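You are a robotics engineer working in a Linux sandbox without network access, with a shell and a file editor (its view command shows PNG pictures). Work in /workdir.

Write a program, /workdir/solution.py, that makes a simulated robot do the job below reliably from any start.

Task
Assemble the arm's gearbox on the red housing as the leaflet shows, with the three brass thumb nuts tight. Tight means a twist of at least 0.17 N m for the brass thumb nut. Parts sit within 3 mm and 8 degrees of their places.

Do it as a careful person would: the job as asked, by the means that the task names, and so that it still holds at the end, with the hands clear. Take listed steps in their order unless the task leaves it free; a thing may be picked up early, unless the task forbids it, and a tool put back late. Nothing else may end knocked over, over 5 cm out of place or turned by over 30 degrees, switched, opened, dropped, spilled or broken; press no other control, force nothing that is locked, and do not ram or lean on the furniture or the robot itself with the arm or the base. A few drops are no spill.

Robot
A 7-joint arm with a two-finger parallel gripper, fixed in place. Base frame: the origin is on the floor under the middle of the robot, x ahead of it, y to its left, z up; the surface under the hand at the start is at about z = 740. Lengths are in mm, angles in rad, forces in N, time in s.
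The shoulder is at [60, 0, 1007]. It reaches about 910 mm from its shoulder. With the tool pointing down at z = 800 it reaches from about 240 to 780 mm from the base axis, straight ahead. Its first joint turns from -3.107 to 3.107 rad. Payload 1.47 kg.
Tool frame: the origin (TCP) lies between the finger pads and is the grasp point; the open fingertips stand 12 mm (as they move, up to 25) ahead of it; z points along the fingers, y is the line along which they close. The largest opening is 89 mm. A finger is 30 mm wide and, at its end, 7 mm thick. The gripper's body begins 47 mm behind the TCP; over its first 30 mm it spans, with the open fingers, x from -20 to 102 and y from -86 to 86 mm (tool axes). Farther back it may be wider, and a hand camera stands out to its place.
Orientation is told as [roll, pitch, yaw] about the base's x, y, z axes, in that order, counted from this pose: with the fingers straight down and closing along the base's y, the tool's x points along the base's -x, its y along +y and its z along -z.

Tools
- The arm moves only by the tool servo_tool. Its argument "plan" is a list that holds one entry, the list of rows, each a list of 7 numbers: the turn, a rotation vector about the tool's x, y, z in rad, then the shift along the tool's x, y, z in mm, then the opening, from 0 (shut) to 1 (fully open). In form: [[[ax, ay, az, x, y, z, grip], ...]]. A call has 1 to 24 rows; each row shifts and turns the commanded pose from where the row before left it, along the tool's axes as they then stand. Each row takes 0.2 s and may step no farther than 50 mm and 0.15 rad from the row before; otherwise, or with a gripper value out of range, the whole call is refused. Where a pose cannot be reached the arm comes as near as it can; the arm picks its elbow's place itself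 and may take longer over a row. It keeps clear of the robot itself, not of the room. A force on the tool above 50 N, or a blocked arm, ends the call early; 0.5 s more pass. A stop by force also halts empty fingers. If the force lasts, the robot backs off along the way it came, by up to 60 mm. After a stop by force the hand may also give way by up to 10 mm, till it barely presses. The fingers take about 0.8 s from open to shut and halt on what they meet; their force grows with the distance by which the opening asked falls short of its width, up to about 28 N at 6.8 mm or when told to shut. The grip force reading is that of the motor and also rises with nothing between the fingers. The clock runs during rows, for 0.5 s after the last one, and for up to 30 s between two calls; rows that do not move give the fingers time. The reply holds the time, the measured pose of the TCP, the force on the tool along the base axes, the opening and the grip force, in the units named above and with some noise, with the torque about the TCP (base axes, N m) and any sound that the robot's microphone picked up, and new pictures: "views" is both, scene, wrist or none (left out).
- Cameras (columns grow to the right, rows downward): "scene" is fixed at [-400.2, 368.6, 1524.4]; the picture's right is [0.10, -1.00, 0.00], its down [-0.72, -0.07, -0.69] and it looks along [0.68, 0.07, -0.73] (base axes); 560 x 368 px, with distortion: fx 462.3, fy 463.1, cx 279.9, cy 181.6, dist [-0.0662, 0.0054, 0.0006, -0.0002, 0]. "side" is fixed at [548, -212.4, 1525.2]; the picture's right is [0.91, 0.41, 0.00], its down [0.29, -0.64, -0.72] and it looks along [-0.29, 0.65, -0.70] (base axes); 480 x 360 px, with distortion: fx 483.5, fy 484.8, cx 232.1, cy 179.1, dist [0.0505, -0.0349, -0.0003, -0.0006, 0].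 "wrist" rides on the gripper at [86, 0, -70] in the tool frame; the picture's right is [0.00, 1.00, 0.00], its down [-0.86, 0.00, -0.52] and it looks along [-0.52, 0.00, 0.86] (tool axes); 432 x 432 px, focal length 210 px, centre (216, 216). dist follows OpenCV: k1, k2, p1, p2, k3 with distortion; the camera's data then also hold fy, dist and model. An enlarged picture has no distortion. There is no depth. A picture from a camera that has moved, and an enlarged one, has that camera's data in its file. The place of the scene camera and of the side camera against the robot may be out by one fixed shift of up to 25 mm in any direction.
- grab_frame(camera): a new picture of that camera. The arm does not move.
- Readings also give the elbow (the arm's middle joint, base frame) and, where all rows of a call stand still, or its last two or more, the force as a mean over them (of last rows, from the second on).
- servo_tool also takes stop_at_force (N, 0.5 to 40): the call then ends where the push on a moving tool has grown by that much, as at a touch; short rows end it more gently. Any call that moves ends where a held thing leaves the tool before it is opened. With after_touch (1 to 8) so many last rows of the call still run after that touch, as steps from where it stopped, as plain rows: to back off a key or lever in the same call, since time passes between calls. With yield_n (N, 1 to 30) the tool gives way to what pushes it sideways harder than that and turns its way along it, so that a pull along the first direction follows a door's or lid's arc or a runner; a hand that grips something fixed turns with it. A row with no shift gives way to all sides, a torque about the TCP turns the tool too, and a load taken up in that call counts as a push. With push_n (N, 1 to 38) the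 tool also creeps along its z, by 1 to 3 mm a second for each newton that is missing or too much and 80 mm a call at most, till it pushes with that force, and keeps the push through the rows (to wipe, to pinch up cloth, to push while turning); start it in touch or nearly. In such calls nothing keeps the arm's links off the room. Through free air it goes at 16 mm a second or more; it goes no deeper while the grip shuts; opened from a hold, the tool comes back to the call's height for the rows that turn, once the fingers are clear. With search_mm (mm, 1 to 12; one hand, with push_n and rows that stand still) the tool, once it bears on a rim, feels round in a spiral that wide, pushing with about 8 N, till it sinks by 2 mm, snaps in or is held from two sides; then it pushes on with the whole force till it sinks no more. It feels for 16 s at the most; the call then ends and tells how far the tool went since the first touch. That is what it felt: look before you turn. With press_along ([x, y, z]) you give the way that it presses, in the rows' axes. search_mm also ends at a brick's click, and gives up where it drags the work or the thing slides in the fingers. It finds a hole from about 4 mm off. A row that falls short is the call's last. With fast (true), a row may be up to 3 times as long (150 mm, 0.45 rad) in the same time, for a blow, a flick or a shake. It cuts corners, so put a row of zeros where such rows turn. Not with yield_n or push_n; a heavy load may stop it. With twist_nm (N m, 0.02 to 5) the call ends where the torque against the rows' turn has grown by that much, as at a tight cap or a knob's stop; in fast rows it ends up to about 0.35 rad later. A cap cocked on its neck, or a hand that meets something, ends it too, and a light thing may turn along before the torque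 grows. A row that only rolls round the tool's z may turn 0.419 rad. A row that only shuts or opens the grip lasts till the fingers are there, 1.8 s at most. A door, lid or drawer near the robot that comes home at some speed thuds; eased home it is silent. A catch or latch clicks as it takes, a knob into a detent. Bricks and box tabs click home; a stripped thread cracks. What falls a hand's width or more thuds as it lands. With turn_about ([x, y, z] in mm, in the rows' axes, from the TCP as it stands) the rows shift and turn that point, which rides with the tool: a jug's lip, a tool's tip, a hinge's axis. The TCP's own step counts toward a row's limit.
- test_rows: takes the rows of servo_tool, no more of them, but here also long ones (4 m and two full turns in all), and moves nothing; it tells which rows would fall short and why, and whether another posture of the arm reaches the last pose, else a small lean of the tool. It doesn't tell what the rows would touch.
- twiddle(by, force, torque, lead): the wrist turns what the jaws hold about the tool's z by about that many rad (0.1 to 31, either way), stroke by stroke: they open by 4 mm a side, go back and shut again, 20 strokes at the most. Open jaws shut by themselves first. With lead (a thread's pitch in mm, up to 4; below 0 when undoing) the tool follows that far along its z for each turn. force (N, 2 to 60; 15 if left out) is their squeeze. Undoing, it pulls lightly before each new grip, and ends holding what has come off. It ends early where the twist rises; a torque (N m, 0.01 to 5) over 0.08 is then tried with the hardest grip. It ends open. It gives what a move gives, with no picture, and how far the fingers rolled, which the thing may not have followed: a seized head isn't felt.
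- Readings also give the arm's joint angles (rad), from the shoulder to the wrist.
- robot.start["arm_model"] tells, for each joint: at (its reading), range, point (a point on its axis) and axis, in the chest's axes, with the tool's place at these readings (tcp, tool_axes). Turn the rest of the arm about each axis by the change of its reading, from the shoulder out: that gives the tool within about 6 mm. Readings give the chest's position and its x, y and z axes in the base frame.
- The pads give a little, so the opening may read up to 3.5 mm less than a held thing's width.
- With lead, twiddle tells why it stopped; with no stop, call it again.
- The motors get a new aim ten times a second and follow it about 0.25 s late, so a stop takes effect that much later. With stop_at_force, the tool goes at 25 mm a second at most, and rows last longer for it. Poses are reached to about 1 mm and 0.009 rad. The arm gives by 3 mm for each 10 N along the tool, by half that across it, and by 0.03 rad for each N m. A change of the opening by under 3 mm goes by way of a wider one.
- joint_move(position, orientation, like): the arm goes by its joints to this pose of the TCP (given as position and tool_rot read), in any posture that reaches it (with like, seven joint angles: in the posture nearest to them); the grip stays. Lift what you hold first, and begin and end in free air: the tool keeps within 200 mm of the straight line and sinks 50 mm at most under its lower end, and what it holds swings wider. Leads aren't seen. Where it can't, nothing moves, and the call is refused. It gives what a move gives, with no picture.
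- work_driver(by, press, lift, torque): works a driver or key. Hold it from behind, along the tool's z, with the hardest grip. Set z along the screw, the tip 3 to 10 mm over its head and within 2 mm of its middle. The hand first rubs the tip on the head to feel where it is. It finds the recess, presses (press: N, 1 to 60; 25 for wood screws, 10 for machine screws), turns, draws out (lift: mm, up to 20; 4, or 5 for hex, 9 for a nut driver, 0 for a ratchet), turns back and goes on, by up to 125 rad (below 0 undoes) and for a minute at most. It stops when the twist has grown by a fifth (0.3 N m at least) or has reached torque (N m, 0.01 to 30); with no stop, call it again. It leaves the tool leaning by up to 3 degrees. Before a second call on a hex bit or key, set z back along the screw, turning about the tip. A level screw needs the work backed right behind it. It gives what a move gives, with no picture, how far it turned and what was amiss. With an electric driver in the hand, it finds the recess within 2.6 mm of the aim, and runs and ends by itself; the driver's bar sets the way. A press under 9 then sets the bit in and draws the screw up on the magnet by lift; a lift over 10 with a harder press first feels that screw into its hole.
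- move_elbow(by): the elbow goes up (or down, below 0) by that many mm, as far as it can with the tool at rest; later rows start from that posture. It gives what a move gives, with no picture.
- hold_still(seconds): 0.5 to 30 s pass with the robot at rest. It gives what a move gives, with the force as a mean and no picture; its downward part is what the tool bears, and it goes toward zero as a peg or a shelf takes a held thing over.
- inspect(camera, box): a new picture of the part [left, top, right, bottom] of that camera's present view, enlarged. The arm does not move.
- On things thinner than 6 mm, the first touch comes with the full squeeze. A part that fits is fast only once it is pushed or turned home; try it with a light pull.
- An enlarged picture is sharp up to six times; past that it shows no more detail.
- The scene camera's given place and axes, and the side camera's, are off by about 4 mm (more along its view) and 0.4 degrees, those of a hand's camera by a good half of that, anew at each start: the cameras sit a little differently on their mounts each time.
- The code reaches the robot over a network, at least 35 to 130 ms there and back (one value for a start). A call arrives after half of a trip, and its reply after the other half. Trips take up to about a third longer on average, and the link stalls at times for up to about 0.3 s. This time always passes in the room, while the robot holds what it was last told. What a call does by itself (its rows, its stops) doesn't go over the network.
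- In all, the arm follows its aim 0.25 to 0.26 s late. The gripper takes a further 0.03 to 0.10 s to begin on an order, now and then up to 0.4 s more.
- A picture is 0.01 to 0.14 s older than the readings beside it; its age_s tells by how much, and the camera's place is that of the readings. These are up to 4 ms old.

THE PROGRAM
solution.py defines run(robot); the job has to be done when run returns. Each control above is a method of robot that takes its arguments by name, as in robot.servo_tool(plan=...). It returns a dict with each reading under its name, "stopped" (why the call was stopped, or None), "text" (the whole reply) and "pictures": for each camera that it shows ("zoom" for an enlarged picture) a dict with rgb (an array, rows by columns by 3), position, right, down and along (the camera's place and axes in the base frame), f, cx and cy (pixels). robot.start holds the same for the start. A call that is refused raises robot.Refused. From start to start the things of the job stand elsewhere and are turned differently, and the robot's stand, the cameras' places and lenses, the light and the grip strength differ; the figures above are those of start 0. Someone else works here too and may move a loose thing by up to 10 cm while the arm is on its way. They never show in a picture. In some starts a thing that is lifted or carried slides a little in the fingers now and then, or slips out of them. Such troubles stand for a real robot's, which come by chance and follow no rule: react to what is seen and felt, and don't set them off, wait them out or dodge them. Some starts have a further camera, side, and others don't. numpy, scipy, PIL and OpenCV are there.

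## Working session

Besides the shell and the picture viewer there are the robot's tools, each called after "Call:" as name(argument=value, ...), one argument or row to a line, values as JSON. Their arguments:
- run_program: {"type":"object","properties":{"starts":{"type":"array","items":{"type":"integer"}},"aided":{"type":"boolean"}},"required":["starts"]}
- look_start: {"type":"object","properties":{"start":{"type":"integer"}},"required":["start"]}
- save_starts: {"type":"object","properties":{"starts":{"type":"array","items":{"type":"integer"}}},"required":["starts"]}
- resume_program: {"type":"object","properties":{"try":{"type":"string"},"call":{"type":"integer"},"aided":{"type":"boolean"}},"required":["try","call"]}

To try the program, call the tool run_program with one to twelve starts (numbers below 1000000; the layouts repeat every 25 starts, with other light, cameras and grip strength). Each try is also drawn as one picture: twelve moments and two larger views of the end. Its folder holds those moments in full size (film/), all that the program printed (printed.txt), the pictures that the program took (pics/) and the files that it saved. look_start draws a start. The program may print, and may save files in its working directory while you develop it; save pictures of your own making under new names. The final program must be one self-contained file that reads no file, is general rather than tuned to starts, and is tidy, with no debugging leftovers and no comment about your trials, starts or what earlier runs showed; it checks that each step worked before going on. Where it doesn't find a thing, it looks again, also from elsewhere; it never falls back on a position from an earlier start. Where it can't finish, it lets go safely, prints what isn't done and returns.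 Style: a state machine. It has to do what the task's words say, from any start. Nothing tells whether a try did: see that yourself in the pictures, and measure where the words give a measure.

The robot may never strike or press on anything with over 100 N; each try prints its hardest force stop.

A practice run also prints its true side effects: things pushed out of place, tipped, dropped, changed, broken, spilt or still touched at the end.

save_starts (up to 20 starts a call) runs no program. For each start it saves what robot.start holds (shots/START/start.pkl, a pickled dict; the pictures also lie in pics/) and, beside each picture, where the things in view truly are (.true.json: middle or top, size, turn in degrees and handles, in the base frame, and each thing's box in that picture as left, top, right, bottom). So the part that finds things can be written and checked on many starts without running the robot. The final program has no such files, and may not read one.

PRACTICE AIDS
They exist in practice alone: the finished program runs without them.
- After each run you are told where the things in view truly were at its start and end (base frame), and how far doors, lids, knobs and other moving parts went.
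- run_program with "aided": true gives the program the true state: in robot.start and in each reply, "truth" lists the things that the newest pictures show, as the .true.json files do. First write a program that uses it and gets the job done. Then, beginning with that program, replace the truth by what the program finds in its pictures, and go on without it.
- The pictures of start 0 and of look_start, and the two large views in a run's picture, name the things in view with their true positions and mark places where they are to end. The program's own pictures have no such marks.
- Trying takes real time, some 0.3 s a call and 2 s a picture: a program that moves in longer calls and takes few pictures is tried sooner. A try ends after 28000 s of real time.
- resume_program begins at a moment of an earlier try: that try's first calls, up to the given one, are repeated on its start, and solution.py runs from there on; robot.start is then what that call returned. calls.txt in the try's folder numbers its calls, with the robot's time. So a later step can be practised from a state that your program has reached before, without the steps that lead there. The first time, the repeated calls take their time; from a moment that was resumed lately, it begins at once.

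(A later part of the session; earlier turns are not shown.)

```bash
cd /workdir/dev; cat s4_job.py
```

```text
# ---------------------------------------------------------------- the job

@dataclass(eq=False)
class Step:
    """A part to be fitted. Heights are those of its underside over the red plate."""
    kind: Kind
    number: int
    entry: float   # where it first meets what it goes onto
    seat: float    # where it rests in the end


STEPS = (Step(CAM, 0, SHAFT_TOP, 0.0), Step(BEARING, 0, 12.0, 0.0), Step(DISC, 0, 12.0, 0.0),
         *(Step(ROLLER, k, PIN_TOP, 0.0) for k in range(7)),
         Step(FLANGE, 0, 9.0, 2.0), Step(COVER, 0, STUD_TOP, POST_TOP),
         *(Step(NUT, k, 34.0, POST_TOP + 5) for k in range(3)))
CARRY_HEIGHT = 26.0
NUT_PITCH, NUT_TORQUES = 1.0, (0.25, 0.3, 0.3, 0.23)
STATES_PER_STEP = 120


class Job:
    """The state machine. Each state is a method that returns the next state."""

    def __init__(self, robot):
        self.arm = Arm(robot)
        self.home = self.arm.pose
        self.mount = np.zeros(6)
        self.housing = self.leaflet = None
        self.outward = self.flat = 0.0   # the directions across the mat and of the shaft's flat
        self.todo = list(STEPS)
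        self.loose = []      # the parts that are known to lie about
        self.fitted = []     # the parts in their seats
        self.part = None     # the part being worked on, where it was last
        self.held = None     # that part in the tool's axes, while it is in the fingers
        self.rest_lean = 0.0
        self.goal = None     # the pose that brings the held part to its seat
        self.failed = None   # the state that met the last setback
        self.lookouts, self.leads, self.tried = [], [], []   # of a search for a lost part
        self.visits, self.misses, self.regripped, self.twisted = 0, [], False, False   # of the present step

    def run(self):
        state = self.find_housing
        try:
            while state:
                state = self.advance(state)
        except GiveUp as reason:
            self.let_go()
            print(f"Not done, as {reason}: " + ", ".join(step.kind.name for step in self.todo))

    def advance(self, state):
        self.visits += 1
        if self.visits > STATES_PER_STEP:
            raise GiveUp("a step failed again and again")
        try:
            return state()
        except (Setback, self.arm.robot.Refused) as trouble:
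            print(f"{self.part.kind.name if self.part else 'start'}: {trouble}")
            self.failed = state
            return self.recover

    # ---- helpers

    @property
    def step(self):
        return self.todo[0]

    @property
    def others(self):
        return [part for part in self.loose if part is not self.part] + self.fitted

    @property
    def room(self):
        return Room(self.housing, self.leaflet, self.others)

    @property
    def floor(self):
        """The level at which the empty hand passes over everything."""
        return self.housing.top + 85

    def stands(self, part):
        """Whether a part stands upright on the table."""
        return part.tilt < 0.15 and part.place[2] < self.housing.table + 3

    def missing(self, kind):
        """Whether fewer parts of a kind are known to lie about than are still to be fitted."""
        return sum(part.kind is kind for part in self.loose) < sum(step.kind is kind for step in self.todo)

    def seat_of(self, step):
        """The part of this step as it is to sit."""
        housing, kind = self.housing, step.kind
        place, turn = housing.middle, 0.0
        if kind is CAM:
            place, turn = housing.middle + ECCENTRICITY * unit(self.flat), self.flat
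        elif kind in (BEARING, DISC):
            place = self.fitted[0].place[:2]
            turn = housing.angle - wrap(bearing_of(place - housing.middle) - housing.angle) / 6 + TURN / 12
        elif kind is ROLLER:
            place = housing.pins[step.number]
        elif kind is FLANGE:
            turn = self.fitted[2].turn
        elif kind is COVER:
            turn = housing.angle + STUD_ANGLES[0]
        else:
            place = housing.studs[step.number]
        return Part(kind, at_height(place, housing.top + step.seat), turn)

    def in_world(self, held):
        place, axes = self.arm.place, self.arm.axes
        return Part(held.kind, place + axes @ held.place, held.turn + bearing_of(axes[:, 0]), 0.0, axes @ held.axis)

    def load(self):
        """Points all over the held part, in the tool's axes."""
        return (self.in_world(self.held).hull() - self.arm.place) @ self.arm.axes

    def height(self):
        """Of the held part's underside over the red plate."""
        return self.in_world(self.held).place[2] - self.housing.top

    def travel(self, goal):
        """Takes the empty hand to a pose, by a way that passes over the gearbox."""
        arm = self.arm
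        way_down = way_up(goal, self.floor)[::-1] + [goal]
        arm.move(*way_up(arm.pose, self.floor), way_down[0])
        arm.tidy_elbow()
        if way_down[1:]:
            arm.move(*way_down[1:])

    def convey(self, goal):
        """Carries the held part to a pose, slowly and no higher than it has to go."""
        arm, load = self.arm, self.load()
        cruise = self.housing.table + CARRY_HEIGHT - (load @ arm.axes[2]).min()
        load = np.concatenate([load, hand_points(arm.width, arm.width)])
        arm.move(*self.room.route(arm.pose, goal, load, cruise), step=25)

    def snap(self, target=None, half=None):
        """A picture of the hand camera: all of it, or enlarged round a target."""
        arm = self.arm
        if target is None:
            picture = arm.call("grab_frame", camera="wrist")["pictures"]["wrist"]
        else:
            eye, axes = camera_pose(arm.place, arm.axes, self.mount)
            corners = (target + ring(half, 0.0, 16)[0] - eye) @ axes
            pixels = CAMERA_SIZE / 2 + CAMERA_FOCAL * corners[:, :2] / np.maximum(corners[:, 2:], 1.0)
            side = int(np.clip(np.ptp(pixels, axis=0).max(), 72, CAMERA_SIZE))
            left, top = np.clip((pixels.min(axis=0) + pixels.max(axis=0) - side) / 2, 0, CAMERA_SIZE - side)
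            box = [int(left), int(top), int(left) + side, int(top) + side]
            picture = arm.call("inspect", camera="wrist", box=box)["pictures"]["zoom"]
        return View(picture, arm.place, arm.axes).mounted(self.mount)

    def look_down(self, kind, place):
        """A close picture of a place from nearly straight above."""
        eye = at_height(place[:2], max(self.housing.table + 232, place[2] + 170))
        heading = azimuth(place)
        away = place[:2] - self.housing.middle
        if PLATE_RADIUS < length(away) < 95 + kind.radius:
            eye[:2] += 25 * away / length(away)
        eye[:2] += max(0.0, kind.radius - 35) * unit(heading)
        pose = camera_at(eye, heading)
        self.travel(pose if pose.reach_margin() > 0 else overhead_pose(place, 240))
        return self.snap(place + kind.face[2] * UP, kind.radius + 14)

    def look_wide(self, place):
        """A picture of the table round a place."""
        spot = at_height(place[:2], self.housing.table)
        self.travel(overhead_pose(spot, 290))
        return self.snap(spot, 150)

    def look_round(self, kind, place):
        """Close pictures of a place from up to four sides."""
        housing, hand = self.housing, hand_points(0, FULL_OPENING)
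        poses = []
        for turn, out in product(np.arange(-2.4, 2.5, 0.4), (-80, 0, 45, 90, 140)):
            heading = azimuth(place) + turn
            eye = at_height(place[:2] + out * unit(heading), housing.top + 185)
            pose = camera_at(eye, heading, 0.45 * (out < 0))
            seen = place[2] > housing.top or not housing.hides(eye, place)
            if seen and pose.reach_margin() > 0 and self.leaflet.gap(pose.place + hand @ pose.axes.T).min() > 15:
                poses.append((eye, pose))
        chosen = sorted(poses, key=lambda pair: length(pair[0] - place) + abs(pair[1].heading - azimuth(place)))[:1]
        for _ in range(3 * len(chosen)):
            chosen.append(max(poses, key=lambda pair: min(length(pair[0] - eye) for eye, _ in chosen)
                              - 2 * length(pair[0] - place) - 8 * abs(pair[1].heading - azimuth(place))))
        views = []
        for pose in sorted((pose for _, pose in chosen), key=lambda pose: pose.heading) or [overhead_pose(place, 240)]:
            try:
                self.travel(pose)
                views.append(self.snap(place, 1.2 * kind.radius + 25))
            except Setback:
                self.arm.resync()
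        return views or [self.snap()]

    def clear_of_fingers(self, view):
        """A test for the points that the fingers do not hide from the hand camera."""
        width = self.arm.width

        def shown(points):
            shares = np.linspace(0, 0.6, 25)[:, None, None]
            x, y, z = np.moveaxis((points + shares * (view.eye - points) - view.tool_place) @ view.tool_axes, -1, 0)
            return ~((np.abs(x) < 17) & (z < 26) & (np.abs(np.abs(y) - width / 2 - 8) < 9)).any(axis=0)
        return shown

    def survey_places(self):
        spots = [(-100, -290), (100, -290), (100, -100), (100, 100), (100, 290), (-100, 290), (-100, 100), (-100, -100)]
        return list(self.housing.middle + np.array(spots) @ about_z(self.outward)[:2, :2].T)

    # ---- states: finding things

    def find_housing(self):
        arm = self.arm
        views = [View(picture) for picture in arm.robot.start["pictures"].values()]
        guesses = sorted((spot_plate(view, SHOULDER + [200, 0], 750) for view in views), key=lambda g: -g[1])
        places = [place for place, score in guesses if score > 0.2]
        places += [SHOULDER + 520 * unit(angle) for angle in (0.5, 0.0, 1.0, -0.5, 1.5, -1.0, -1.5)]
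        for place in places:
            for _ in range(2):
                arm.move(overhead_pose(at_height(place, TABLE_GUESS), 400))
                view = self.snap()
                seen, score = spot_plate(view, place, 400)
                if score < 0.4:
                    break
                if score > 0.7 and length(seen - place) < 80:
                    self.housing = Housing(seen, TABLE_GUESS + PLATE_HEIGHT)
                    self.outward = mat_direction(view, self.housing)
                    return self.measure_housing
                place = seen
        raise GiveUp("the red housing was not found")

    def measure_housing(self):
        arm, middle = self.arm, at_height(self.housing.middle, self.housing.top)
        views = []
        for turn, lean, back, height in ((0.0, 0.3, 0, 190), (1.0, 0.0, 70, 170), (2.0, -0.15, 70, 170),
                                         (0.7, 0.0, 10, 250), (-0.8, 0.3, -20, 180), (-2.0, 0.0, 50, 165),
                                         (-1.0, 0.0, 0, 165)):
            heading = azimuth(middle) + turn
            pose = camera_at(middle + at_height(back * unit(heading), height), heading, lean)
            if pose.reach_margin() > 0:
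                arm.move(pose)
                views.append(self.snap(middle, 85))
        self.housing, self.mount = calibrate(views, self.housing)
        shaft = at_height(self.housing.middle, self.housing.top + SHAFT_TOP)
        self.flat, _ = shaft_flat(self.snap(shaft, 10), self.housing)
        return self.measure_leaflet

    def measure_leaflet(self):
        self.travel(overhead_pose(at_height(self.housing.middle + 130 * unit(self.outward), self.housing.table), 420))
        self.leaflet = find_leaflet(self.snap(), self.housing, self.outward)
        return self.survey

    def survey(self):
        self.loose = sift([part for place in self.survey_places()
                           for part in loose_parts(self.look_wide(place), place, 170, self.housing)])
        return self.choose

    def choose(self):
        """Takes up the next step with a fallen part if there is one, else with the nearest."""
        if not self.todo:
            return self.park
        seat = self.seat_of(self.step)
        parts = [part for part in self.loose if part.kind is seat.kind]
        if not parts:
            self.part = seat
            return self.begin_search
        self.part = min(parts, key=lambda part: (self.stands(part), length(part.place - seat.place)
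                                                 - 200 * min(part.quality, 0.7)))
        return self.locate if self.stands(self.part) else self.begin_search

    def locate(self):
        guess = self.part
        self.arm.set_opening(guess.kind.waist + 16)
        part = find_part(self.look_down(guess.kind, guess.place), guess.kind, guess.place, 8)
        if part is None:
            raise Setback("it is not where it was")
        self.loose[self.loose.index(guess)] = self.part = part
        return self.grip

    # ---- states: fitting a part

    def reach_for(self, grasp):
        """Brings the open fingers down round the part, unless the last picture on the way shows that it has moved."""
        arm, part = self.arm, self.part
        if abs(arm.width - grasp.opening) > 3:
            arm.set_opening(grasp.opening)
        tips = grasp.pose.place[2] - pad_drop(grasp.width, grasp.pose.lean)
        self.travel(grasp.raised(max(30, part.hull()[:, 2].max() + 20 - tips)))
        if self.stands(part):
            view = self.snap(part.top, part.kind.radius + 14)
            seen = measure_part(view, part, self.clear_of_fingers(view), 0.1)
            print("hover", part.kind.name, seen.place - part.place, seen.quality)
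            if not self.housing.hides(view.eye, part.top) and (seen.quality < 0.4 or length(seen.place - part.place) > 1.5):
                return False
        if arm.feel(grasp.pose, 8) and length(arm.place - grasp.pose.place) > 2.5:
            self.misses.append(grasp.pose)
            arm.move(grasp.raised(30), step=15)
            raise Setback("the fingers met something on the way down")
        return True

    def grip(self):
        arm, part, kind, room = self.arm, self.part, self.part.kind, self.room
        grasp = self.stands(part) and plan_grasp(part, room) or plan_fetch(part, room, self.misses)
        print("grasp", grasp)
        if grasp is None:
            return self.make_room
        if not self.reach_for(grasp):
            return self.locate
        arm.shut()
        narrowest = grasp.width if self.stands(part) else min(kind.waist, kind.height)
        if not narrowest - 4 < arm.width < grasp.width + (2.5 if kind.reversible or self.stands(part) else 7):
            self.misses.append(grasp.pose)
            arm.set_opening(grasp.opening)
            arm.move(grasp.raised(30), step=15)
            raise Setback("the fingers did not close on it")
        self.loose.remove(part)
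        axes = arm.axes
        place = (part.place - arm.place) @ axes - [0, (part.centre - arm.place) @ axes[:, 1], 0]
        self.held = Part(kind, place, part.turn - bearing_of(axes[:, 0]), 0.0, np.array(part.axis) @ axes)
        self.rest_lean = grasp.rest_lean or 0.0
        away = at_height(part.centre[:2] - self.housing.middle, 0.0)
        slide = normalised(away) * max(0.0, PLATE_RADIUS + kind.radius + 9 - length(away)) * (part.place[2] < self.housing.top - 25)
        arm.move(*[arm.pose.shifted(4 * UP)] * bool(slide.any()), grasp.raised(CARRY_HEIGHT).shifted(slide), step=15)
        return self.carry if grasp.rest_lean is None and kind is self.step.kind else self.set_down

    def make_room(self):
        """Turns to the nearest neighbour of a part that the hand cannot get at."""
        gaps = {other: length(other.place - self.part.centre) - other.kind.radius - self.part.kind.radius
                for other in self.loose if other is not self.part and self.stands(other)}
        if min(gaps.values(), default=np.inf) > 70:
            raise GiveUp(f"the hand cannot get at the {self.part.kind.name}")
        self.part = min(gaps, key=gaps.get)
        return self.locate

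    def set_down(self):
        """Sets the held part on a free place of the mat, turned toward upright."""
        arm, held = self.arm, self.held
        goal = plan_rest(held, self.load(), arm.pose, self.rest_lean, self.room, self.outward)
        print("rest", goal)
        if goal is None:
            raise GiveUp("the mat has no free place")
        turned = abs(goal.lean - arm.pose.lean) > 0.1
        above = goal.shifted((15 + turned * min(held.kind.radius, 40)) * UP)
        self.convey(above._replace(lean=arm.pose.lean))
        if turned:
            arm.move(above)
        arm.feel(goal.shifted(-3 * UP), 4, step=2)
        self.part = self.in_world(held)
        arm.set_opening(arm.width + 14)
        arm.move(arm.pose.shifted(-25 * arm.axes[:, 2]), step=15)
        if turned or not self.stands(self.part):
            return self.begin_search
        self.part = Part(held.kind, at_height(self.part.place[:2], self.housing.table), self.part.turn, 1.0)
        self.loose.append(self.part)
        return self.choose

    def carry(self):
        arm, held, seat = self.arm, self.held, self.seat_of(self.step)
        ahead, now = azimuth(seat.place), arm.pose.heading
        turns = HEADINGS
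        if held.kind.period:
            turns = wrap(seat.turn - held.turn - ahead + np.arange(0, TURN - 0.1, held.kind.period))
        poses = [Pose(seat.place - tool_axes(ahead + turn) @ held.place, ahead + turn) for turn in turns]
        room, hand = self.room, hand_points(held.kind.waist, held.kind.waist + 8)
        room.columns = room.columns[room.columns[:, 3] > seat.place[2] + held.kind.tips]
        self.goal = max(poses, key=lambda pose: min(room.clearance(pose, hand), 5)
                        - 0.3 * abs(pose.heading - ahead) - 0.2 * abs(pose.heading - now))
        self.convey(self.goal.at(self.room.headroom(self.goal, self.load())))
        return self.check_hold

    def check_hold(self):
        """Makes up for a turn of the part in the fingers, and grips it anew if it has slid."""
        arm, kind, guess = self.arm, self.held.kind, self.in_world(self.held)
        view = self.snap(guess.top, kind.radius + 10)
        seen = measure_part(view, guess, self.clear_of_fingers(view), 0.3)
        turn = seen.turn - guess.turn
        print("held", (seen.place - guess.place) @ arm.axes, np.degrees(turn).round(1), round(seen.quality, 2), arm.width)
        if (seen.quality < 0.4 or length(seen.place - guess.place) > 1.8) and not self.regripped:
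            self.regripped = True
            raise Setback("it has slid in the fingers")
        if kind.marks and seen.quality > 0.55 and abs(turn) > (0.07 if kind is CAM else 0.012):
            self.held.turn += turn
            heading = self.goal.heading - turn
            self.goal = Pose(self.seat_of(self.step).place - tool_axes(heading) @ self.held.place, heading)
            arm.move(self.goal.at(arm.pose.place[2]))
        return self.insert

    def insert(self):
        arm, step = self.arm, self.step
        depth = 2 + (step.entry if step.kind is NUT else step.seat)
        touched = arm.feel(self.goal.shifted(-3 * UP), 10, step=3)
        print("insert", step.kind.name, touched, round(self.height(), 1), arm.force, (arm.place - self.goal.place)[:2])
        for _ in range(2):
            if self.height() > depth:
                arm.press(15, search_mm=4)
                print("search", round(self.height(), 1), arm.force)
        if self.height() > depth:
            raise Setback("it does not go in")
        self.part = self.seat_of(step)
        return self.tighten if step.kind is NUT else self.release

    def tighten(self):
        """Runs the nut down till the twist rises, then gives it a few firm strokes."""
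        arm = self.arm

        def twist(by, torque):
            reply = arm.call("twiddle", by=by, force=20, torque=torque, lead=NUT_PITCH)
            print("twiddle", torque, arm.place[2] - self.housing.top, reply["stopped"], reply.get("fingers rolled"))
            return "torque asked for" in (reply["stopped"] or "")

        arm.holding = 0.0
        self.twisted = any(twist(31, 0.2) for _ in range(5)) and sum(twist(3, torque) for torque in NUT_TORQUES) > 0
        arm.resync()
        arm.grip = arm.width / FULL_OPENING
        return self.release

    def release(self):
        self.arm.set_opening(self.part.kind.waist + 8)
        self.arm.move(self.arm.pose._replace(lean=0.0).at(self.floor + 5), step=20)
        return self.check_height

    def check_height(self):
        """Seen at a slant, a part that sits too high seems to stand beside its seat."""
        seat = self.seat_of(self.step)
        view = self.snap(seat.top, seat.kind.radius + 14)
        seen = find_part(view, seat.kind, seat.place, 8, self.clear_of_fingers(view))
        print("seated", seen and ((seen.place - seat.place) @ self.arm.axes, round(seen.quality, 2)))
        if seen is None or length(seen.place - seat.place) > (2.4 if seat.kind in (DISC, COVER) else 1.7):
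            raise Setback("it does not seem to be in its seat")
        if seat.kind is NUT and not self.twisted:
            raise Setback("it is not tight yet")
        return self.check_turn

    def check_turn(self):
        seat = self.seat_of(self.step)
        kind = seat.kind
        if kind.marks:
            seen = measure_part(self.look_down(kind, seat.place), seat)
            turn = wrap(seen.turn - seat.turn, kind.period)
            print("above", seen.place - seat.place, np.degrees(turn).round(1), round(seen.quality, 2))
            if seen.quality > 0.5:
                seat = self.part = seen
            if seen.quality > 0.5 and abs(turn) > {CAM: 0.3, DISC: 0.07}.get(kind, 0.11):
                print(f"{kind.name}: it sits turned")
                self.loose.append(seen)
                return self.grip
        self.fitted.append(seat)
        self.todo.pop(0)
        self.visits, self.misses, self.regripped, self.twisted = 0, [], False, False
        return self.choose

    def park(self):
        self.arm.move(*way_up(self.arm.pose, self.floor + 100), self.home)

    # ---- states: getting over a setback

    def recover(self):
        arm = self.arm
        arm.call("hold_still", seconds=1.0)
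        arm.resync()
        if self.part is None:
            return self.find_housing
        if self.failed in (self.search, self.examine):
            return self.examine
        if arm.grip == 0 and arm.width > 5:
            arm.holding = arm.width
            return self.set_down
        if arm.grip == 0:
            self.part = self.in_world(self.held)
        return self.begin_search

    def begin_search(self):
        """Lists the places to look at: where the part was last, round the housing if that was near, then everywhere."""
        arm, housing, last = self.arm, self.housing, self.part.centre[:2]
        self.loose = [part for part in self.loose if part is not self.part]
        near = [housing.middle + 115 * unit(self.outward + turn) for turn in np.arange(4) * TURN / 4]
        places = near * bool(length(last - housing.middle) < 160) + self.survey_places() * self.missing(self.part.kind)
        self.lookouts = [last] + sorted(places, key=lambda place: length(place - last))
        self.tried = []
        if arm.pose.place[2] < self.floor - 2:
            arm.move(*way_up(arm.pose, self.floor))
        arm.set_opening(FULL_OPENING)
        return self.search

    def search(self):
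        kind, housing = self.part.kind, self.housing
        if not self.lookouts and self.missing(kind):
            raise GiveUp(f"the {kind.name} was not found")
        if not self.lookouts:
            return self.choose
        place = self.lookouts.pop(0)
        view = self.look_wide(place)
        known = self.others
        new = [part for part in sift(loose_parts(view, place, 170, housing))
               if all(length(part.place - other.place) > 6 for other in known)]
        self.loose += [part for part in new if part.kind is not kind and part.quality > 0.55
                       and any(step.kind is part.kind for step in self.todo)]
        strays = [pair for pair in stray_places(view, kind, place, 170, housing, known)
                  if not self.leaflet.hides(view.eye, pair[1])]
        print("search", place, [(p.kind.name, p.place, round(p.quality, 2)) for p in new], [(round(m, 2), p) for m, p in strays[:4]])
        self.leads = [part.centre for part in new if part.kind is kind] + [p for m, p in strays[:2] if m > 0.25]
        if not self.tried and length(place - housing.middle) < PLATE_RADIUS and self.part.place[2] > housing.top - 5:
            self.leads.append(at_height(place, housing.top + 15 + kind.height / 2))
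        return self.examine

    def examine(self):
        """Looks closely at the next lead, and sees how the part lies if it is there."""
        kind = self.part.kind
        self.leads = [lead for lead in self.leads if all(length(lead - old) > 12 for old in self.tried)]
        if not self.leads:
            return self.search
        lead = self.leads.pop(0)
        self.tried.append(lead)
        part = fit_body(self.look_round(kind, lead), kind, lead, self.housing, self.others)
        print("examine", lead, part.centre, np.array(part.axis), round(part.quality, 2))
        if part.quality < (0.9 if kind.radius < 30 else 0.65):
            return self.examine
        self.part = part
        for step in self.todo:
            if step.kind is kind is self.step.kind and part.tilt < 0.12:
                off = part.place - self.seat_of(step).place
                if length(off[:2]) < 2.5 and off[2] < (9 if kind is NUT else 2):
                    self.todo.insert(0, self.todo.pop(self.todo.index(step)))
                    return self.take_hold_of_nut if kind is NUT and not (self.twisted and off[2] < 2) else self.check_turn
        if self.stands(part):
            self.part = Part(kind, at_height(part.centre[:2], self.housing.table), 0.0, 1.0)
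        self.loose.append(self.part)
        return self.locate if self.stands(part) else self.grip

    def take_hold_of_nut(self):
        """Brings the fingers round a nut that sits on its stud."""
        self.part = Part(NUT, at_height(self.seat_of(self.step).place[:2], self.part.place[2]))
        grasp = plan_grasp(self.part, self.room)
        if grasp is None:
            raise GiveUp("the hand cannot get at the nut")
        self.reach_for(grasp)
        return self.tighten

    def let_go(self):
        """Lowers what is held till it bears on something, opens the fingers and lifts the hand clear."""
        arm = self.arm
        try:
            if arm.holding:
                arm.feel(arm.pose.at(self.housing.table + 15), 4)
                arm.set_opening(arm.width + 14)
            if self.housing:
                arm.move(*way_up(arm.pose, self.floor + 40), step=20)
        except (Setback, arm.robot.Refused):
            arm.set_opening(arm.width + 14)


def run(robot):
    Job(robot).run()
```

```bash
cd /workdir/dev; cat s1_core.py s3_plan.py
```

```text
"""Assembles the joint gearbox on the red housing, in the leaflet's order.

The hand camera is calibrated on the housing and the table is surveyed. Each part is then
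measured from close by, gripped, checked in the hand, eased into place under a force guard
and checked again in a picture. Lengths are in mm, angles in rad, forces in N.
"""
from collections import namedtuple
from copy import copy
from dataclasses import dataclass
from functools import cache
from itertools import product

import cv2
import numpy as np
from scipy.ndimage import gaussian_filter1d
from scipy.optimize import least_squares
from scipy.spatial.transform import Rotation

TURN = 2 * np.pi
UP = np.array([0.0, 0.0, 1.0])

# The robot.
SHOULDER, SHOULDER_HEIGHT = np.array([60.0, 0.0]), 1007.0
FULL_OPENING = 89.0
ROLL_RANGE = 2.9
CAMERA_PLACE = np.array([85.6, 0.0, -70.5])
CAMERA_AXES = Rotation.from_matrix([[0, -0.8561, -0.5168], [1, 0, 0], [0, -0.5168, 0.8561]]).as_matrix()
CAMERA_FOCAL, CAMERA_SIZE = 210.1, 432

# The housing. Heights count from the top of its red plate.
TABLE_GUESS, PLATE_HEIGHT, PLATE_RADIUS, PLATE_THICKNESS = 740.0, 58.0, 70.0, 8.0
FOOT_HALF_SIDE, FOOT_HEIGHT, MOTOR_RADIUS = 55.0, 6.0, 38.0
PIN_CIRCLE, PIN_TOP, SHAFT_TOP = 46.0, 22.0, 24.0
STUD_CIRCLE, POST_TOP, STUD_TOP = 61.0, 23.0, 40.0
PIN_ANGLES = np.arange(7) * TURN / 7
STUD_ANGLES = np.radians([90.0, 210.0, 330.0])
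ECCENTRICITY = 3.0

# The leaflet stands behind the housing, on a card that leans back.
LEAFLET_HALF_WIDTH, LEAFLET_HEIGHT, LEAFLET_SLOPE = 210.0, 265.0, 0.364


class Setback(Exception):
    """A step did not go as planned; the job looks again and tries anew."""


class GiveUp(Exception):
    """The job cannot be finished."""


def wrap(angle, period=TURN):
    return (angle + period / 2) % period - period / 2


def unit(angle):
    return np.stack([np.cos(angle), np.sin(angle)], axis=-1)


def bearing_of(vector):
    return np.arctan2(vector[..., 1], vector[..., 0])


def length(vector):
    return np.linalg.norm(vector, axis=-1)


def normalised(vector):
    return vector / (length(vector)[..., None] + 1e-9)


def at_height(xy, z):
    xy = np.asarray(xy, float)
    return np.concatenate([xy, np.broadcast_to(z, xy.shape[:-1])[..., None]], axis=-1)


def about_z(angle):
    c, s = np.cos(angle), np.sin(angle)
    return np.array([[c, -s, 0], [s, c, 0], [0, 0, 1.0]])


def azimuth(point):
    return bearing_of(np.asarray(point)[:2] - SHOULDER)


def tool_axes(heading, lean=0.0):
    """Tool axes with the camera side toward `heading`; `lean` points the fingers that way too."""
    c, s = np.cos(lean), np.sin(lean)
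    return about_z(heading) @ np.array([[c, 0, s], [0, -1.0, 0], [s, 0, -c]])


def fingertip(opening):
    """How far the fingertips stand ahead of the TCP."""
    return float(np.interp(opening, [0, 27, 44, 65, 89], [25.0, 25.0, 23.7, 19.8, 12.0]))


class Pose(namedtuple("Pose", "place heading lean", defaults=[0.0])):
    """A pose of the TCP. The heading is not wrapped: it counts on as the wrist rolls."""

    @property
    def axes(self):
        return tool_axes(self.heading, self.lean)

    def shifted(self, step):
        return self._replace(place=self.place + step)

    def at(self, z):
        return self._replace(place=at_height(self.place[:2], z))

    def reach_margin(self):
        """How much farther out or in the arm could go; negative where it cannot come."""
        if abs(self.heading - azimuth(self.place)) > ROLL_RANGE:
            return -1000.0
        along = self.axes[:, 2]
        flange = self.place - 247 * along - at_height(SHOULDER, SHOULDER_HEIGHT)
        stretch = np.hypot(flange @ along, length(np.cross(flange, along)) - 76)
        return min(641 - stretch, stretch - 150)


class Arm:
    """Moves the tool through absolute poses and keeps track of the commanded one."""

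    def __init__(self, robot):
        self.robot = robot
        self.reading = robot.start
        self.grip = min(1.0, self.width / FULL_OPENING)
        self.holding = 0.0   # the opening that the held part gives
        self.resync()

    @property
    def place(self):
        return np.array(self.reading["position"], float)

    @property
    def axes(self):
        return Rotation.from_euler("xyz", self.reading["tool_rot"]).as_matrix() @ np.diag([-1.0, 1, -1])

    @property
    def width(self):
        return self.reading["grip_width"]

    @property
    def force(self):
        return np.array(self.reading["wrist_force"], float)

    @property
    def pose(self):
        """The commanded pose."""
        x = self.aim_axes[:, 0]
        joints = self.reading["joint angles"]
        rough = azimuth(self.aim_place) - joints[6]
        return Pose(self.aim_place.copy(), rough + wrap(bearing_of(x) - rough), np.arcsin(x[2]))

    def resync(self, share=1.0):
        """Draws the believed command toward the measured pose."""
        if share == 1.0:
            self.aim_place, self.aim_axes = self.place, self.axes
            return
        self.aim_place = self.aim_place + share * (self.place - self.aim_place)
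        error = Rotation.from_matrix(self.aim_axes.T @ self.axes).as_rotvec()
        self.aim_axes = self.aim_axes @ Rotation.from_rotvec(share * error).as_matrix()

    def call(self, tool, **arguments):
        reply = getattr(self.robot, tool)(**arguments)
        if "position" in reply:
            self.reading = reply
        return reply

    def _rows(self, poses, step):
        """Rows that lead through the poses, easing in and out on each leg."""
        rows, here = [], self.pose
        for goal in poses:
            span = max(length(goal.place - here.place) / step,
                       np.hypot(goal.heading - here.heading, goal.lean - here.lean) / 0.13)
            count = max(1, int(np.ceil(span)))
            shares = np.ones(1) if span < 0.3 else np.r_[0.5, np.ones(count), 0.5]
            for s in np.cumsum(shares) / shares.sum():
                place = here.place + s * (goal.place - here.place)
                axes = tool_axes(here.heading + s * (goal.heading - here.heading),
                                 here.lean + s * (goal.lean - here.lean))
                turn = Rotation.from_matrix(self.aim_axes.T @ axes).as_rotvec()
                turn *= min(1.0, 0.149 / max(length(turn), 1e-9))
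                rows.append([*turn, *(self.aim_axes.T @ (place - self.aim_place)), self.grip])
                self.aim_place = place
                self.aim_axes = self.aim_axes @ Rotation.from_rotvec(turn).as_matrix()
            here = goal
        return rows

    def _still(self, count):
        return [[0, 0, 0, 0, 0, 0, self.grip]] * count

    def _send(self, rows, **options):
        """Sends the rows and returns why they were stopped, or None."""
        for first in range(0, len(rows), 24):
            plan = [[[float(value) for value in row] for row in rows[first:first + 24]]]
            stopped = self.call("servo_tool", plan=plan, **options)["stopped"]
            if self.holding and ("left the tool" in (stopped or "") or self.width < self.holding - 3.5):
                self.holding = 0.0
                raise Setback("it slipped out of the fingers")
            if stopped:
                return stopped
        return None

    def move(self, *poses, step=45.0):
        """Goes through the poses in free air."""
        for way, tolerance in ((poses, 3), (poses[-1:], 6)):
            stopped = self._send(self._rows(way, step) + self._still(1))
            missed = length(self.place - self.aim_place)
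            if stopped or missed > 15:
                break
            self.resync(0.25 if missed < 3 else 1.0)
            if missed < tolerance:
                return
        raise Setback(stopped or f"the hand ended {missed:.0f} mm from its aim")

    def feel(self, goal, force, step=4.0):
        """Goes toward a pose until something pushes back; tells whether something did."""
        start = self.aim_place
        stopped = self._send(self._rows([goal], step), stop_at_force=force)
        if stopped:
            way = (goal.place - start) / max(length(goal.place - start), 1e-9)
            self.aim_place = start + way * ((self.place - start) @ way)
        return bool(stopped)

    def press(self, force, rows=5, **options):
        """Pushes along the fingers with a steady force."""
        self._send(self._still(rows), push_n=force, **options)
        self.resync()

    def set_opening(self, width):
        self.grip, self.holding = float(np.clip(width / FULL_OPENING, 0, 1)), 0.0
        self._send(self._still(1))

    def shut(self):
        self.set_opening(0)
        self.holding = self.width

    def tidy_elbow(self):
        """Brings the elbow back over the arm's plane where it has wandered off."""
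        joints = list(self.reading["joint angles"])
        if abs(joints[2]) < 0.6:
            return
        pose = self.pose
        like = [azimuth(pose.place), joints[1], 0.0, joints[3], 0.0, joints[5],
                azimuth(pose.place) - pose.heading]
        try:
            self.call("joint_move", position=self.reading["position"],
                      orientation=self.reading["tool_rot"], like=[float(q) for q in like])
        except self.robot.Refused:
            return
        self.resync()


# ---------------------------------------------------------------- where the hand may go

PAD_HALF_WIDTH = 15.5
HEADINGS = np.arange(-56, 57) * 0.05
LEANS = (-0.65, -0.5, -0.35, -0.25, -0.15, 0.0, 0.15, 0.25, 0.35, 0.5, 0.65, 0.8, 0.95)


def camera_at(eye, heading, lean=0.0):
    """The pose that puts the hand camera at `eye`."""
    return Pose(eye - tool_axes(heading, lean) @ CAMERA_PLACE, heading, lean)


def overhead_pose(target, height):
    """A pose that shows the target clear of the fingers, from as nearly above it as the arm allows."""
    heading = azimuth(target)
    out = length(target[:2] - SHOULDER)
    for shift in sorted(range(-400, 401, 10), key=abs):
        eye = at_height(SHOULDER + (out + shift) * unit(heading), target[2] + height)
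        for lean in np.clip(0.3 - np.arctan2(shift, height) + np.array([0.0, 0.15]), 0.0, 0.9):
            pose = camera_at(eye, heading, lean)
            if pose.reach_margin() > 0:
                return pose
    raise Setback("no pose shows that place")


def way_up(pose, floor):
    """Poses that lead from this one up to the level `floor`, drawn inward where the arm is short."""
    if pose.place[2] > floor - 2:
        return []
    top = pose.at(floor)
    if top.reach_margin() > 0 or length(pose.place[:2] - SHOULDER) < 500:
        return [top]
    inward = at_height(-unit(azimuth(pose.place)), 0.0)
    return [pose.at(min(floor, pose.place[2] + 50)), top.shifted((2 - 1.1 * top.reach_margin()) * inward)]


@cache
def hand_points(narrow, wide):
    """Points all over the hand, in the tool's axes, while its opening stays between two widths."""
    inner, outer = narrow / 2, wide / 2
    tip = fingertip(narrow)
    fingers = [(-16, 16, inner, outer + 7, -15, tip, 4), (-8, 8, inner, outer + 14, -15, tip - 8, 4),
               (-14, 14, inner, outer + 16, -47, -15, 6), (-8, 8, inner, outer + 24, -47, -20, 6),
               (-8, 8, inner, outer + 52, -80, -28, 8)]
    body = [(-23, 33, 0, 54, -75, -46, 8), (-31, 36, 0, 54, -110, -75, 10), (-39, 39, 0, 54, -190, -110, 16),
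            (-50, 50, 0, 50, -280, -190, 25), (-58, -30, 0, 24, -122, -79, 8),
            (74, 113, 0, 15, -101, -63, 8), (33, 80, 0, 7, -125, -86, 8)]
    clouds = []
    for *limits, spacing in fingers + body:
        lines = [np.linspace(a, b, 1 + int(np.ceil((b - a) / spacing))) for a, b in zip(limits[::2], limits[1::2])]
        grid = np.stack(np.meshgrid(*lines), axis=-1).reshape(-1, 3)
        clouds.append(grid[(grid == limits[::2]).sum(axis=1) + (grid == limits[1::2]).sum(axis=1) >= 2 - (spacing > 6) * (grid[:, 2] == limits[5])])
    half = np.concatenate(clouds)
    return np.concatenate([half, half * [1, -1, 1]])


def part_columns(part):
    """Upright cylinders (x, y, radius, top) that hold the part."""
    kind, (x, y, z) = part.kind, part.place
    if part.tilt > 0.1:
        hull = part.hull()
        return [(*part.centre[:2], length((hull - part.centre)[:, :2]).max(), hull[:, 2].max())]
    hub = [(x, y, kind.waist / 2, z + kind.height)]
    if kind is COVER:
        lugs = part.place[:2] + STUD_CIRCLE * unit(part.turn + np.arange(3) * TURN / 3)
        return hub + [(x, y, 54, z + 5)] + [(*lug, 9, z + 5) for lug in lugs]
    return hub + [(x, y, kind.radius, z + kind.face[2])] * (kind is FLANGE) + [(x, y, kind.radius, z + 8)] * (kind is DISC)


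class Room:
    """What the hand has to keep clear of: the table, the housing, the leaflet and the parts."""

    def __init__(self, housing, leaflet, parts):
        self.housing, self.leaflet = housing, leaflet
        top = housing.top
        diagonals = np.sqrt(2) * unit(housing.angle + (np.arange(4) + 0.5) * TURN / 4)
        self.columns = np.array(
            [(*housing.middle, PLATE_RADIUS, top), (*housing.middle, MOTOR_RADIUS, top), (*housing.middle, 4, top + SHAFT_TOP)]
            + [(*(housing.middle + (FOOT_HALF_SIDE - radius) * way), radius, housing.table + FOOT_HEIGHT)
               for way in diagonals for radius in (8, 22, 44)]
            + [(*pin, 3, top + PIN_TOP) for pin in housing.pins]
            + [(*stud, radius, top + z) for stud in housing.studs for radius, z in ((5.8, POST_TOP), (3, STUD_TOP))]
            + [column for part in parts for column in part_columns(part)])

    def clearance(self, pose, hand, undercut=False):
        """The least gap between the hand and the room, for a pose with one place or many.
        The space under the red plate counts as taken, but for `undercut`."""
        points = pose.place[..., None, :] + hand @ pose.axes.T
        gaps = np.minimum(self.leaflet.gap(points) - 5, np.where(hand[:, 2] < -15, points[..., 2] - self.housing.table - 5, 15))
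        low, high = points.reshape(-1, 3).min(axis=0), points.reshape(-1, 3).max(axis=0)
        for *middle, radius, top in self.columns:
            if length(np.clip(middle, low[:2], high[:2]) - middle) < radius + 15 and low[2] < top + 15:
                gap = np.maximum(length(points[..., :2] - middle) - radius, points[..., 2] - top)
                if undercut and radius == PLATE_RADIUS:
                    gap = np.maximum(gap, top - PLATE_THICKNESS - points[..., 2])
                gaps = np.minimum(gaps, gap)
        return gaps.min(axis=-1)

    def headroom(self, pose, load):
        """The lowest level of the TCP, over this pose's place, at which the load's points pass everything."""
        points = pose.place * [1, 1, 0] + load @ pose.axes.T
        columns = self.columns[length(self.columns[:, :2] - pose.place[:2]) < 200 + self.columns[:, 2]]
        over = length(points[:, None, :2] - columns[:, :2]) < columns[:, 2] + 7
        level = max(pose.place[2], np.where(over, columns[:, 3] + 5 - points[:, 2:], 0).max(initial=0))
        while self.leaflet.gap(points + level * UP).min() < 4:
            level += 10
        return level

    def route(self, start, goal, load, cruise):
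        """Poses that lead from start to goal at the level `cruise`, and higher only where they must."""
        span = length(goal.place[:2] - start.place[:2])
        shares = np.linspace(0, 1, 3 + int(max(span / 7, abs(goal.heading - start.heading) / 0.1)))
        turned = np.clip(shares * max(span, 1.0) / max(span - 130, 0.4 * span, 1.0), 0, 1)
        line = [Pose(at_height((start.place + s * (goal.place - start.place))[:2], cruise),
                     start.heading + t * (goal.heading - start.heading), start.lean) for s, t in zip(shares, turned)]
        needs = [self.headroom(pose, load) for pose in line]
        way, level = [], start.place[2]
        for k, pose in enumerate(line[:-1]):
            if needs[k + 1] > level + 0.5:
                way += [pose.at(level)] * (k > 0)
                level = max(needs[k:k + 9])
                way.append(pose.at(level))
            elif turned[k] == 1 > turned[k - 1]:
                way.append(pose.at(level))
        return way + [goal.at(max(level, goal.place[2]))] + [goal] * bool(level > goal.place[2] + 0.5)

    def free_radius(self, place):
        return (length(self.columns[:, :2] - place[:2]) - self.columns[:, 2]).min()


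@dataclass
class Grasp:
    pose: Pose
    width: float
    opening: float
    rest_lean: float = None   # the lean at which the part is set down, if it cannot be fitted as it is held
    slanting: bool = False    # the hand comes and leaves along its fingers

    def raised(self, rise):
        return self.pose.shifted(-rise * self.pose.axes[:, 2] / np.cos(self.pose.lean) if self.slanting else rise * UP)


def within_reach(pose):
    return min(pose.reach_margin(), pose.shifted(50 * UP).reach_margin()) > 0


def plan_grasp(part, room):
    """The best way to grip an upright part squarely, on the tool's axis; or None."""
    kind = part.kind
    place = part.place + (kind.tips + fingertip(kind.waist)) * UP
    for opening in (kind.waist + 16, kind.waist + 9):
        hand = hand_points(kind.waist, opening)
        poses = [Pose(place, azimuth(place) + turn) for turn in HEADINGS[::2]]
        gaps = [(room.clearance(pose, hand), pose) for pose in poses if within_reach(pose)]
        merits = [(min(gap, 12) - 2 * abs(pose.heading - azimuth(place)), pose) for gap, pose in gaps if gap > 2.5]
        if merits:
            return Grasp(max(merits, key=lambda pair: pair[0])[1], kind.waist, opening)
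    return None


def fetch_options(part, table):
    """Every way to grip a part however it lies, with a cost for the tilt that it keeps when it
    is set down, for the drop that is left and for a short line of contact."""
    kind, axis, ahead = part.kind, np.array(part.axis), azimuth(part.place)
    turns = np.r_[HEADINGS[::4], wrap(bearing_of(axis) - ahead + np.array([0, np.pi]))]
    asides, depths = (grid.ravel() for grid in np.meshgrid(np.arange(-12, 13, 3.0), np.arange(-5, 13, 1.0)))
    for (_, radius, bottom, top), turn, lean in product(kind.body, turns, LEANS):
        axes = tool_axes(ahead + turn, lean)
        along, width = axis @ axes, 2 * radius
        upright_at = lean
        if abs(along[1]) < 0.13:
            upright_at = wrap(np.arctan2(along[0], -along[2]) - 0.25, np.pi if kind.reversible else TURN) + 0.25
        elif kind.radius <= 15 and radius > 0.9 * kind.radius:
            width = 2 * kind.depth(along[[0, 2, 1]])
        else:
            continue
        if width > 78:
            continue
        middles = np.c_[asides, 0 * asides, fingertip(width) - depths]
        ridge = (top - bottom) * along if abs(along[1]) < 0.97 else 1.6 * radius * UP @ axes
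        line = middles[:, None] + np.linspace(-0.5, 0.5, 20)[:, None] * ridge
        contact = length(ridge) * ((np.abs(line[..., 0]) < PAD_HALF_WIDTH - 1.5)
                                   & (line[..., 2] < fingertip(width) - 1.5)).mean(axis=1)
        places = part.place + (bottom + top) / 2 * axis - middles @ axes.T
        rest_lean = np.clip(upright_at, -0.6, 1.1)
        rest_axes = tool_axes(0.0, rest_lean)
        centres = middles + (kind.height - bottom - top) / 2 * along
        drops = centres @ rest_axes[2] - kind.depth(rest_axes @ along) + pad_drop(width, rest_lean) + 1.5
        tilt = abs(upright_at - rest_lean) if abs(along[1]) < 0.13 else part.tilt + 0.3
        costs = (10 * tilt + 15 * (tilt > 1.85) + 0.4 * np.maximum(drops, 0) + 0.6 * np.maximum(0, 9 - contact) + 0.1 * np.maximum(0, 5 - depths)
                 + 1.5 * abs(lean) + 0.3 * abs(turn) + 0.05 * np.abs(asides) + 0.05 * abs(width - kind.waist))
        fit = (contact > 3) & (places[:, 2] - pad_drop(width, lean) > table + 1.5)
        if fit.any():
            yield costs[fit], Pose(places[fit], ahead + turn, lean), width, rest_lean


def pad_drop(width, lean):
    """How far the pads' lowest corner hangs under the TCP."""
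    return fingertip(width) * np.cos(lean) + PAD_HALF_WIDTH * abs(np.sin(lean))


def plan_fetch(part, room, misses):
    """The best way to grip a part that has to be set down on the mat first; or None. Poses like
    those that missed it, and a squeeze past its neighbours, come last."""
    def tightness(gap):
        return np.where(gap > -1, 0.25 * np.maximum(0, 7 - gap) + 7 * np.maximum(0, 2 - gap), np.inf)

    housing, best, least = room.housing, None, np.inf
    sheltered = part.centre[2] < housing.top - 20 and length(part.centre[:2] - housing.middle) < PLATE_RADIUS + 25
    options = sorted(fetch_options(part, housing.table), key=lambda option: option[0].min())
    for (costs, poses, width, rest_lean), spare in product(options, (13, 7)):
        costs = costs + 0.15 * (13 - spare) + sum(
            8 * (length(poses.place - miss.place) < 20) for miss in misses
            if abs(wrap(poses.heading - miss.heading, np.pi)) < 0.3 and abs(poses.lean - miss.lean) < 0.3)
        if costs.min() >= least or not within_reach(poses._replace(place=poses.place[costs.argmin()])):
            continue
        opening, slanting = min(FULL_OPENING, round(width) + spare), sheltered and abs(poses.lean) > 0.3
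        hand = hand_points(round(width), opening)
        bounds = costs + tightness(room.clearance(poses, hand[::7], slanting))
        for k in np.argsort(bounds)[:8]:
            grasp = Grasp(poses._replace(place=poses.place[k]), width, opening, rest_lean, slanting)
            if bounds[k] < least and within_reach(grasp.raised(30)) and not fouls(part, grasp.pose, hand, width):
                rises = (0, 10, 20, 30) if slanting else (0,)
                cost = costs[k] + tightness(min(room.clearance(grasp.raised(rise), hand, slanting and rise < 30) for rise in rises))
                if cost < least:
                    best, least = grasp, cost
    return best


def fouls(part, pose, hand, width):
    """Whether the hand, on its way down to a pose, meets the part elsewhere than between the pads."""
    if part.kind.reversible:
        return False
    points = pose.place + hand[np.abs(hand[:, 1]) > width / 2 + 2.5] @ pose.axes.T
    pads = pose.place + hand @ pose.axes.T
    way = np.concatenate([points + rise * UP for rise in (-1, 6, 12, 20, 30)])
    return (part.kind.holds((way - part.place) @ part.axes, 1.0).any()
            or part.kind.holds((pads - part.place) @ part.axes, -1.0).any())


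def plan_rest(held, load, start, lean, room, outward):
    """A pose with this lean that sets the held part down on a free place of the mat, where it
    can be gripped squarely; or None. `load` holds the part's points in the tool's axes."""
    housing, kind = room.housing, held.kind
    hand = hand_points(kind.waist, kind.waist + 16)
    places = [at_height(housing.middle, housing.table) + about_z(outward) @ [a, b, 0]
              for a in range(-110, 71, 20) for b in range(-260, 261, 20)]
    places = [place for place in places if length(place[:2] - housing.middle) > 125
              and 320 < length(place[:2] - SHOULDER) < 640]
    turns = np.array([-1.8, -1.5, -1.2, 1.2, 1.5, 1.8]) if lean > 0.9 else HEADINGS[::4]
    rise = max(-(load @ tool_axes(0.0, lean)[2]).min(), pad_drop(kind.waist, lean) + 1.5)
    for margin in (40, 22, 10):
        roomy = [place for place in places if room.free_radius(place) > kind.radius + margin]
        for place in sorted(roomy, key=lambda place: length(place - start.place))[:40]:
            for heading in sorted(azimuth(place) + turns, key=lambda heading: abs(heading - start.heading)):
                pose = Pose(place - tool_axes(heading, lean) @ held.centre, heading, lean).at(housing.table + rise)
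                arriving = pose._replace(lean=start.lean).shifted(15 * UP)
                if all(within_reach(p) and room.clearance(p, hand) > 4 for p in (pose, arriving)):
                    if plan_grasp(Part(kind, place), room):
                        return pose
                    break
    return None
```

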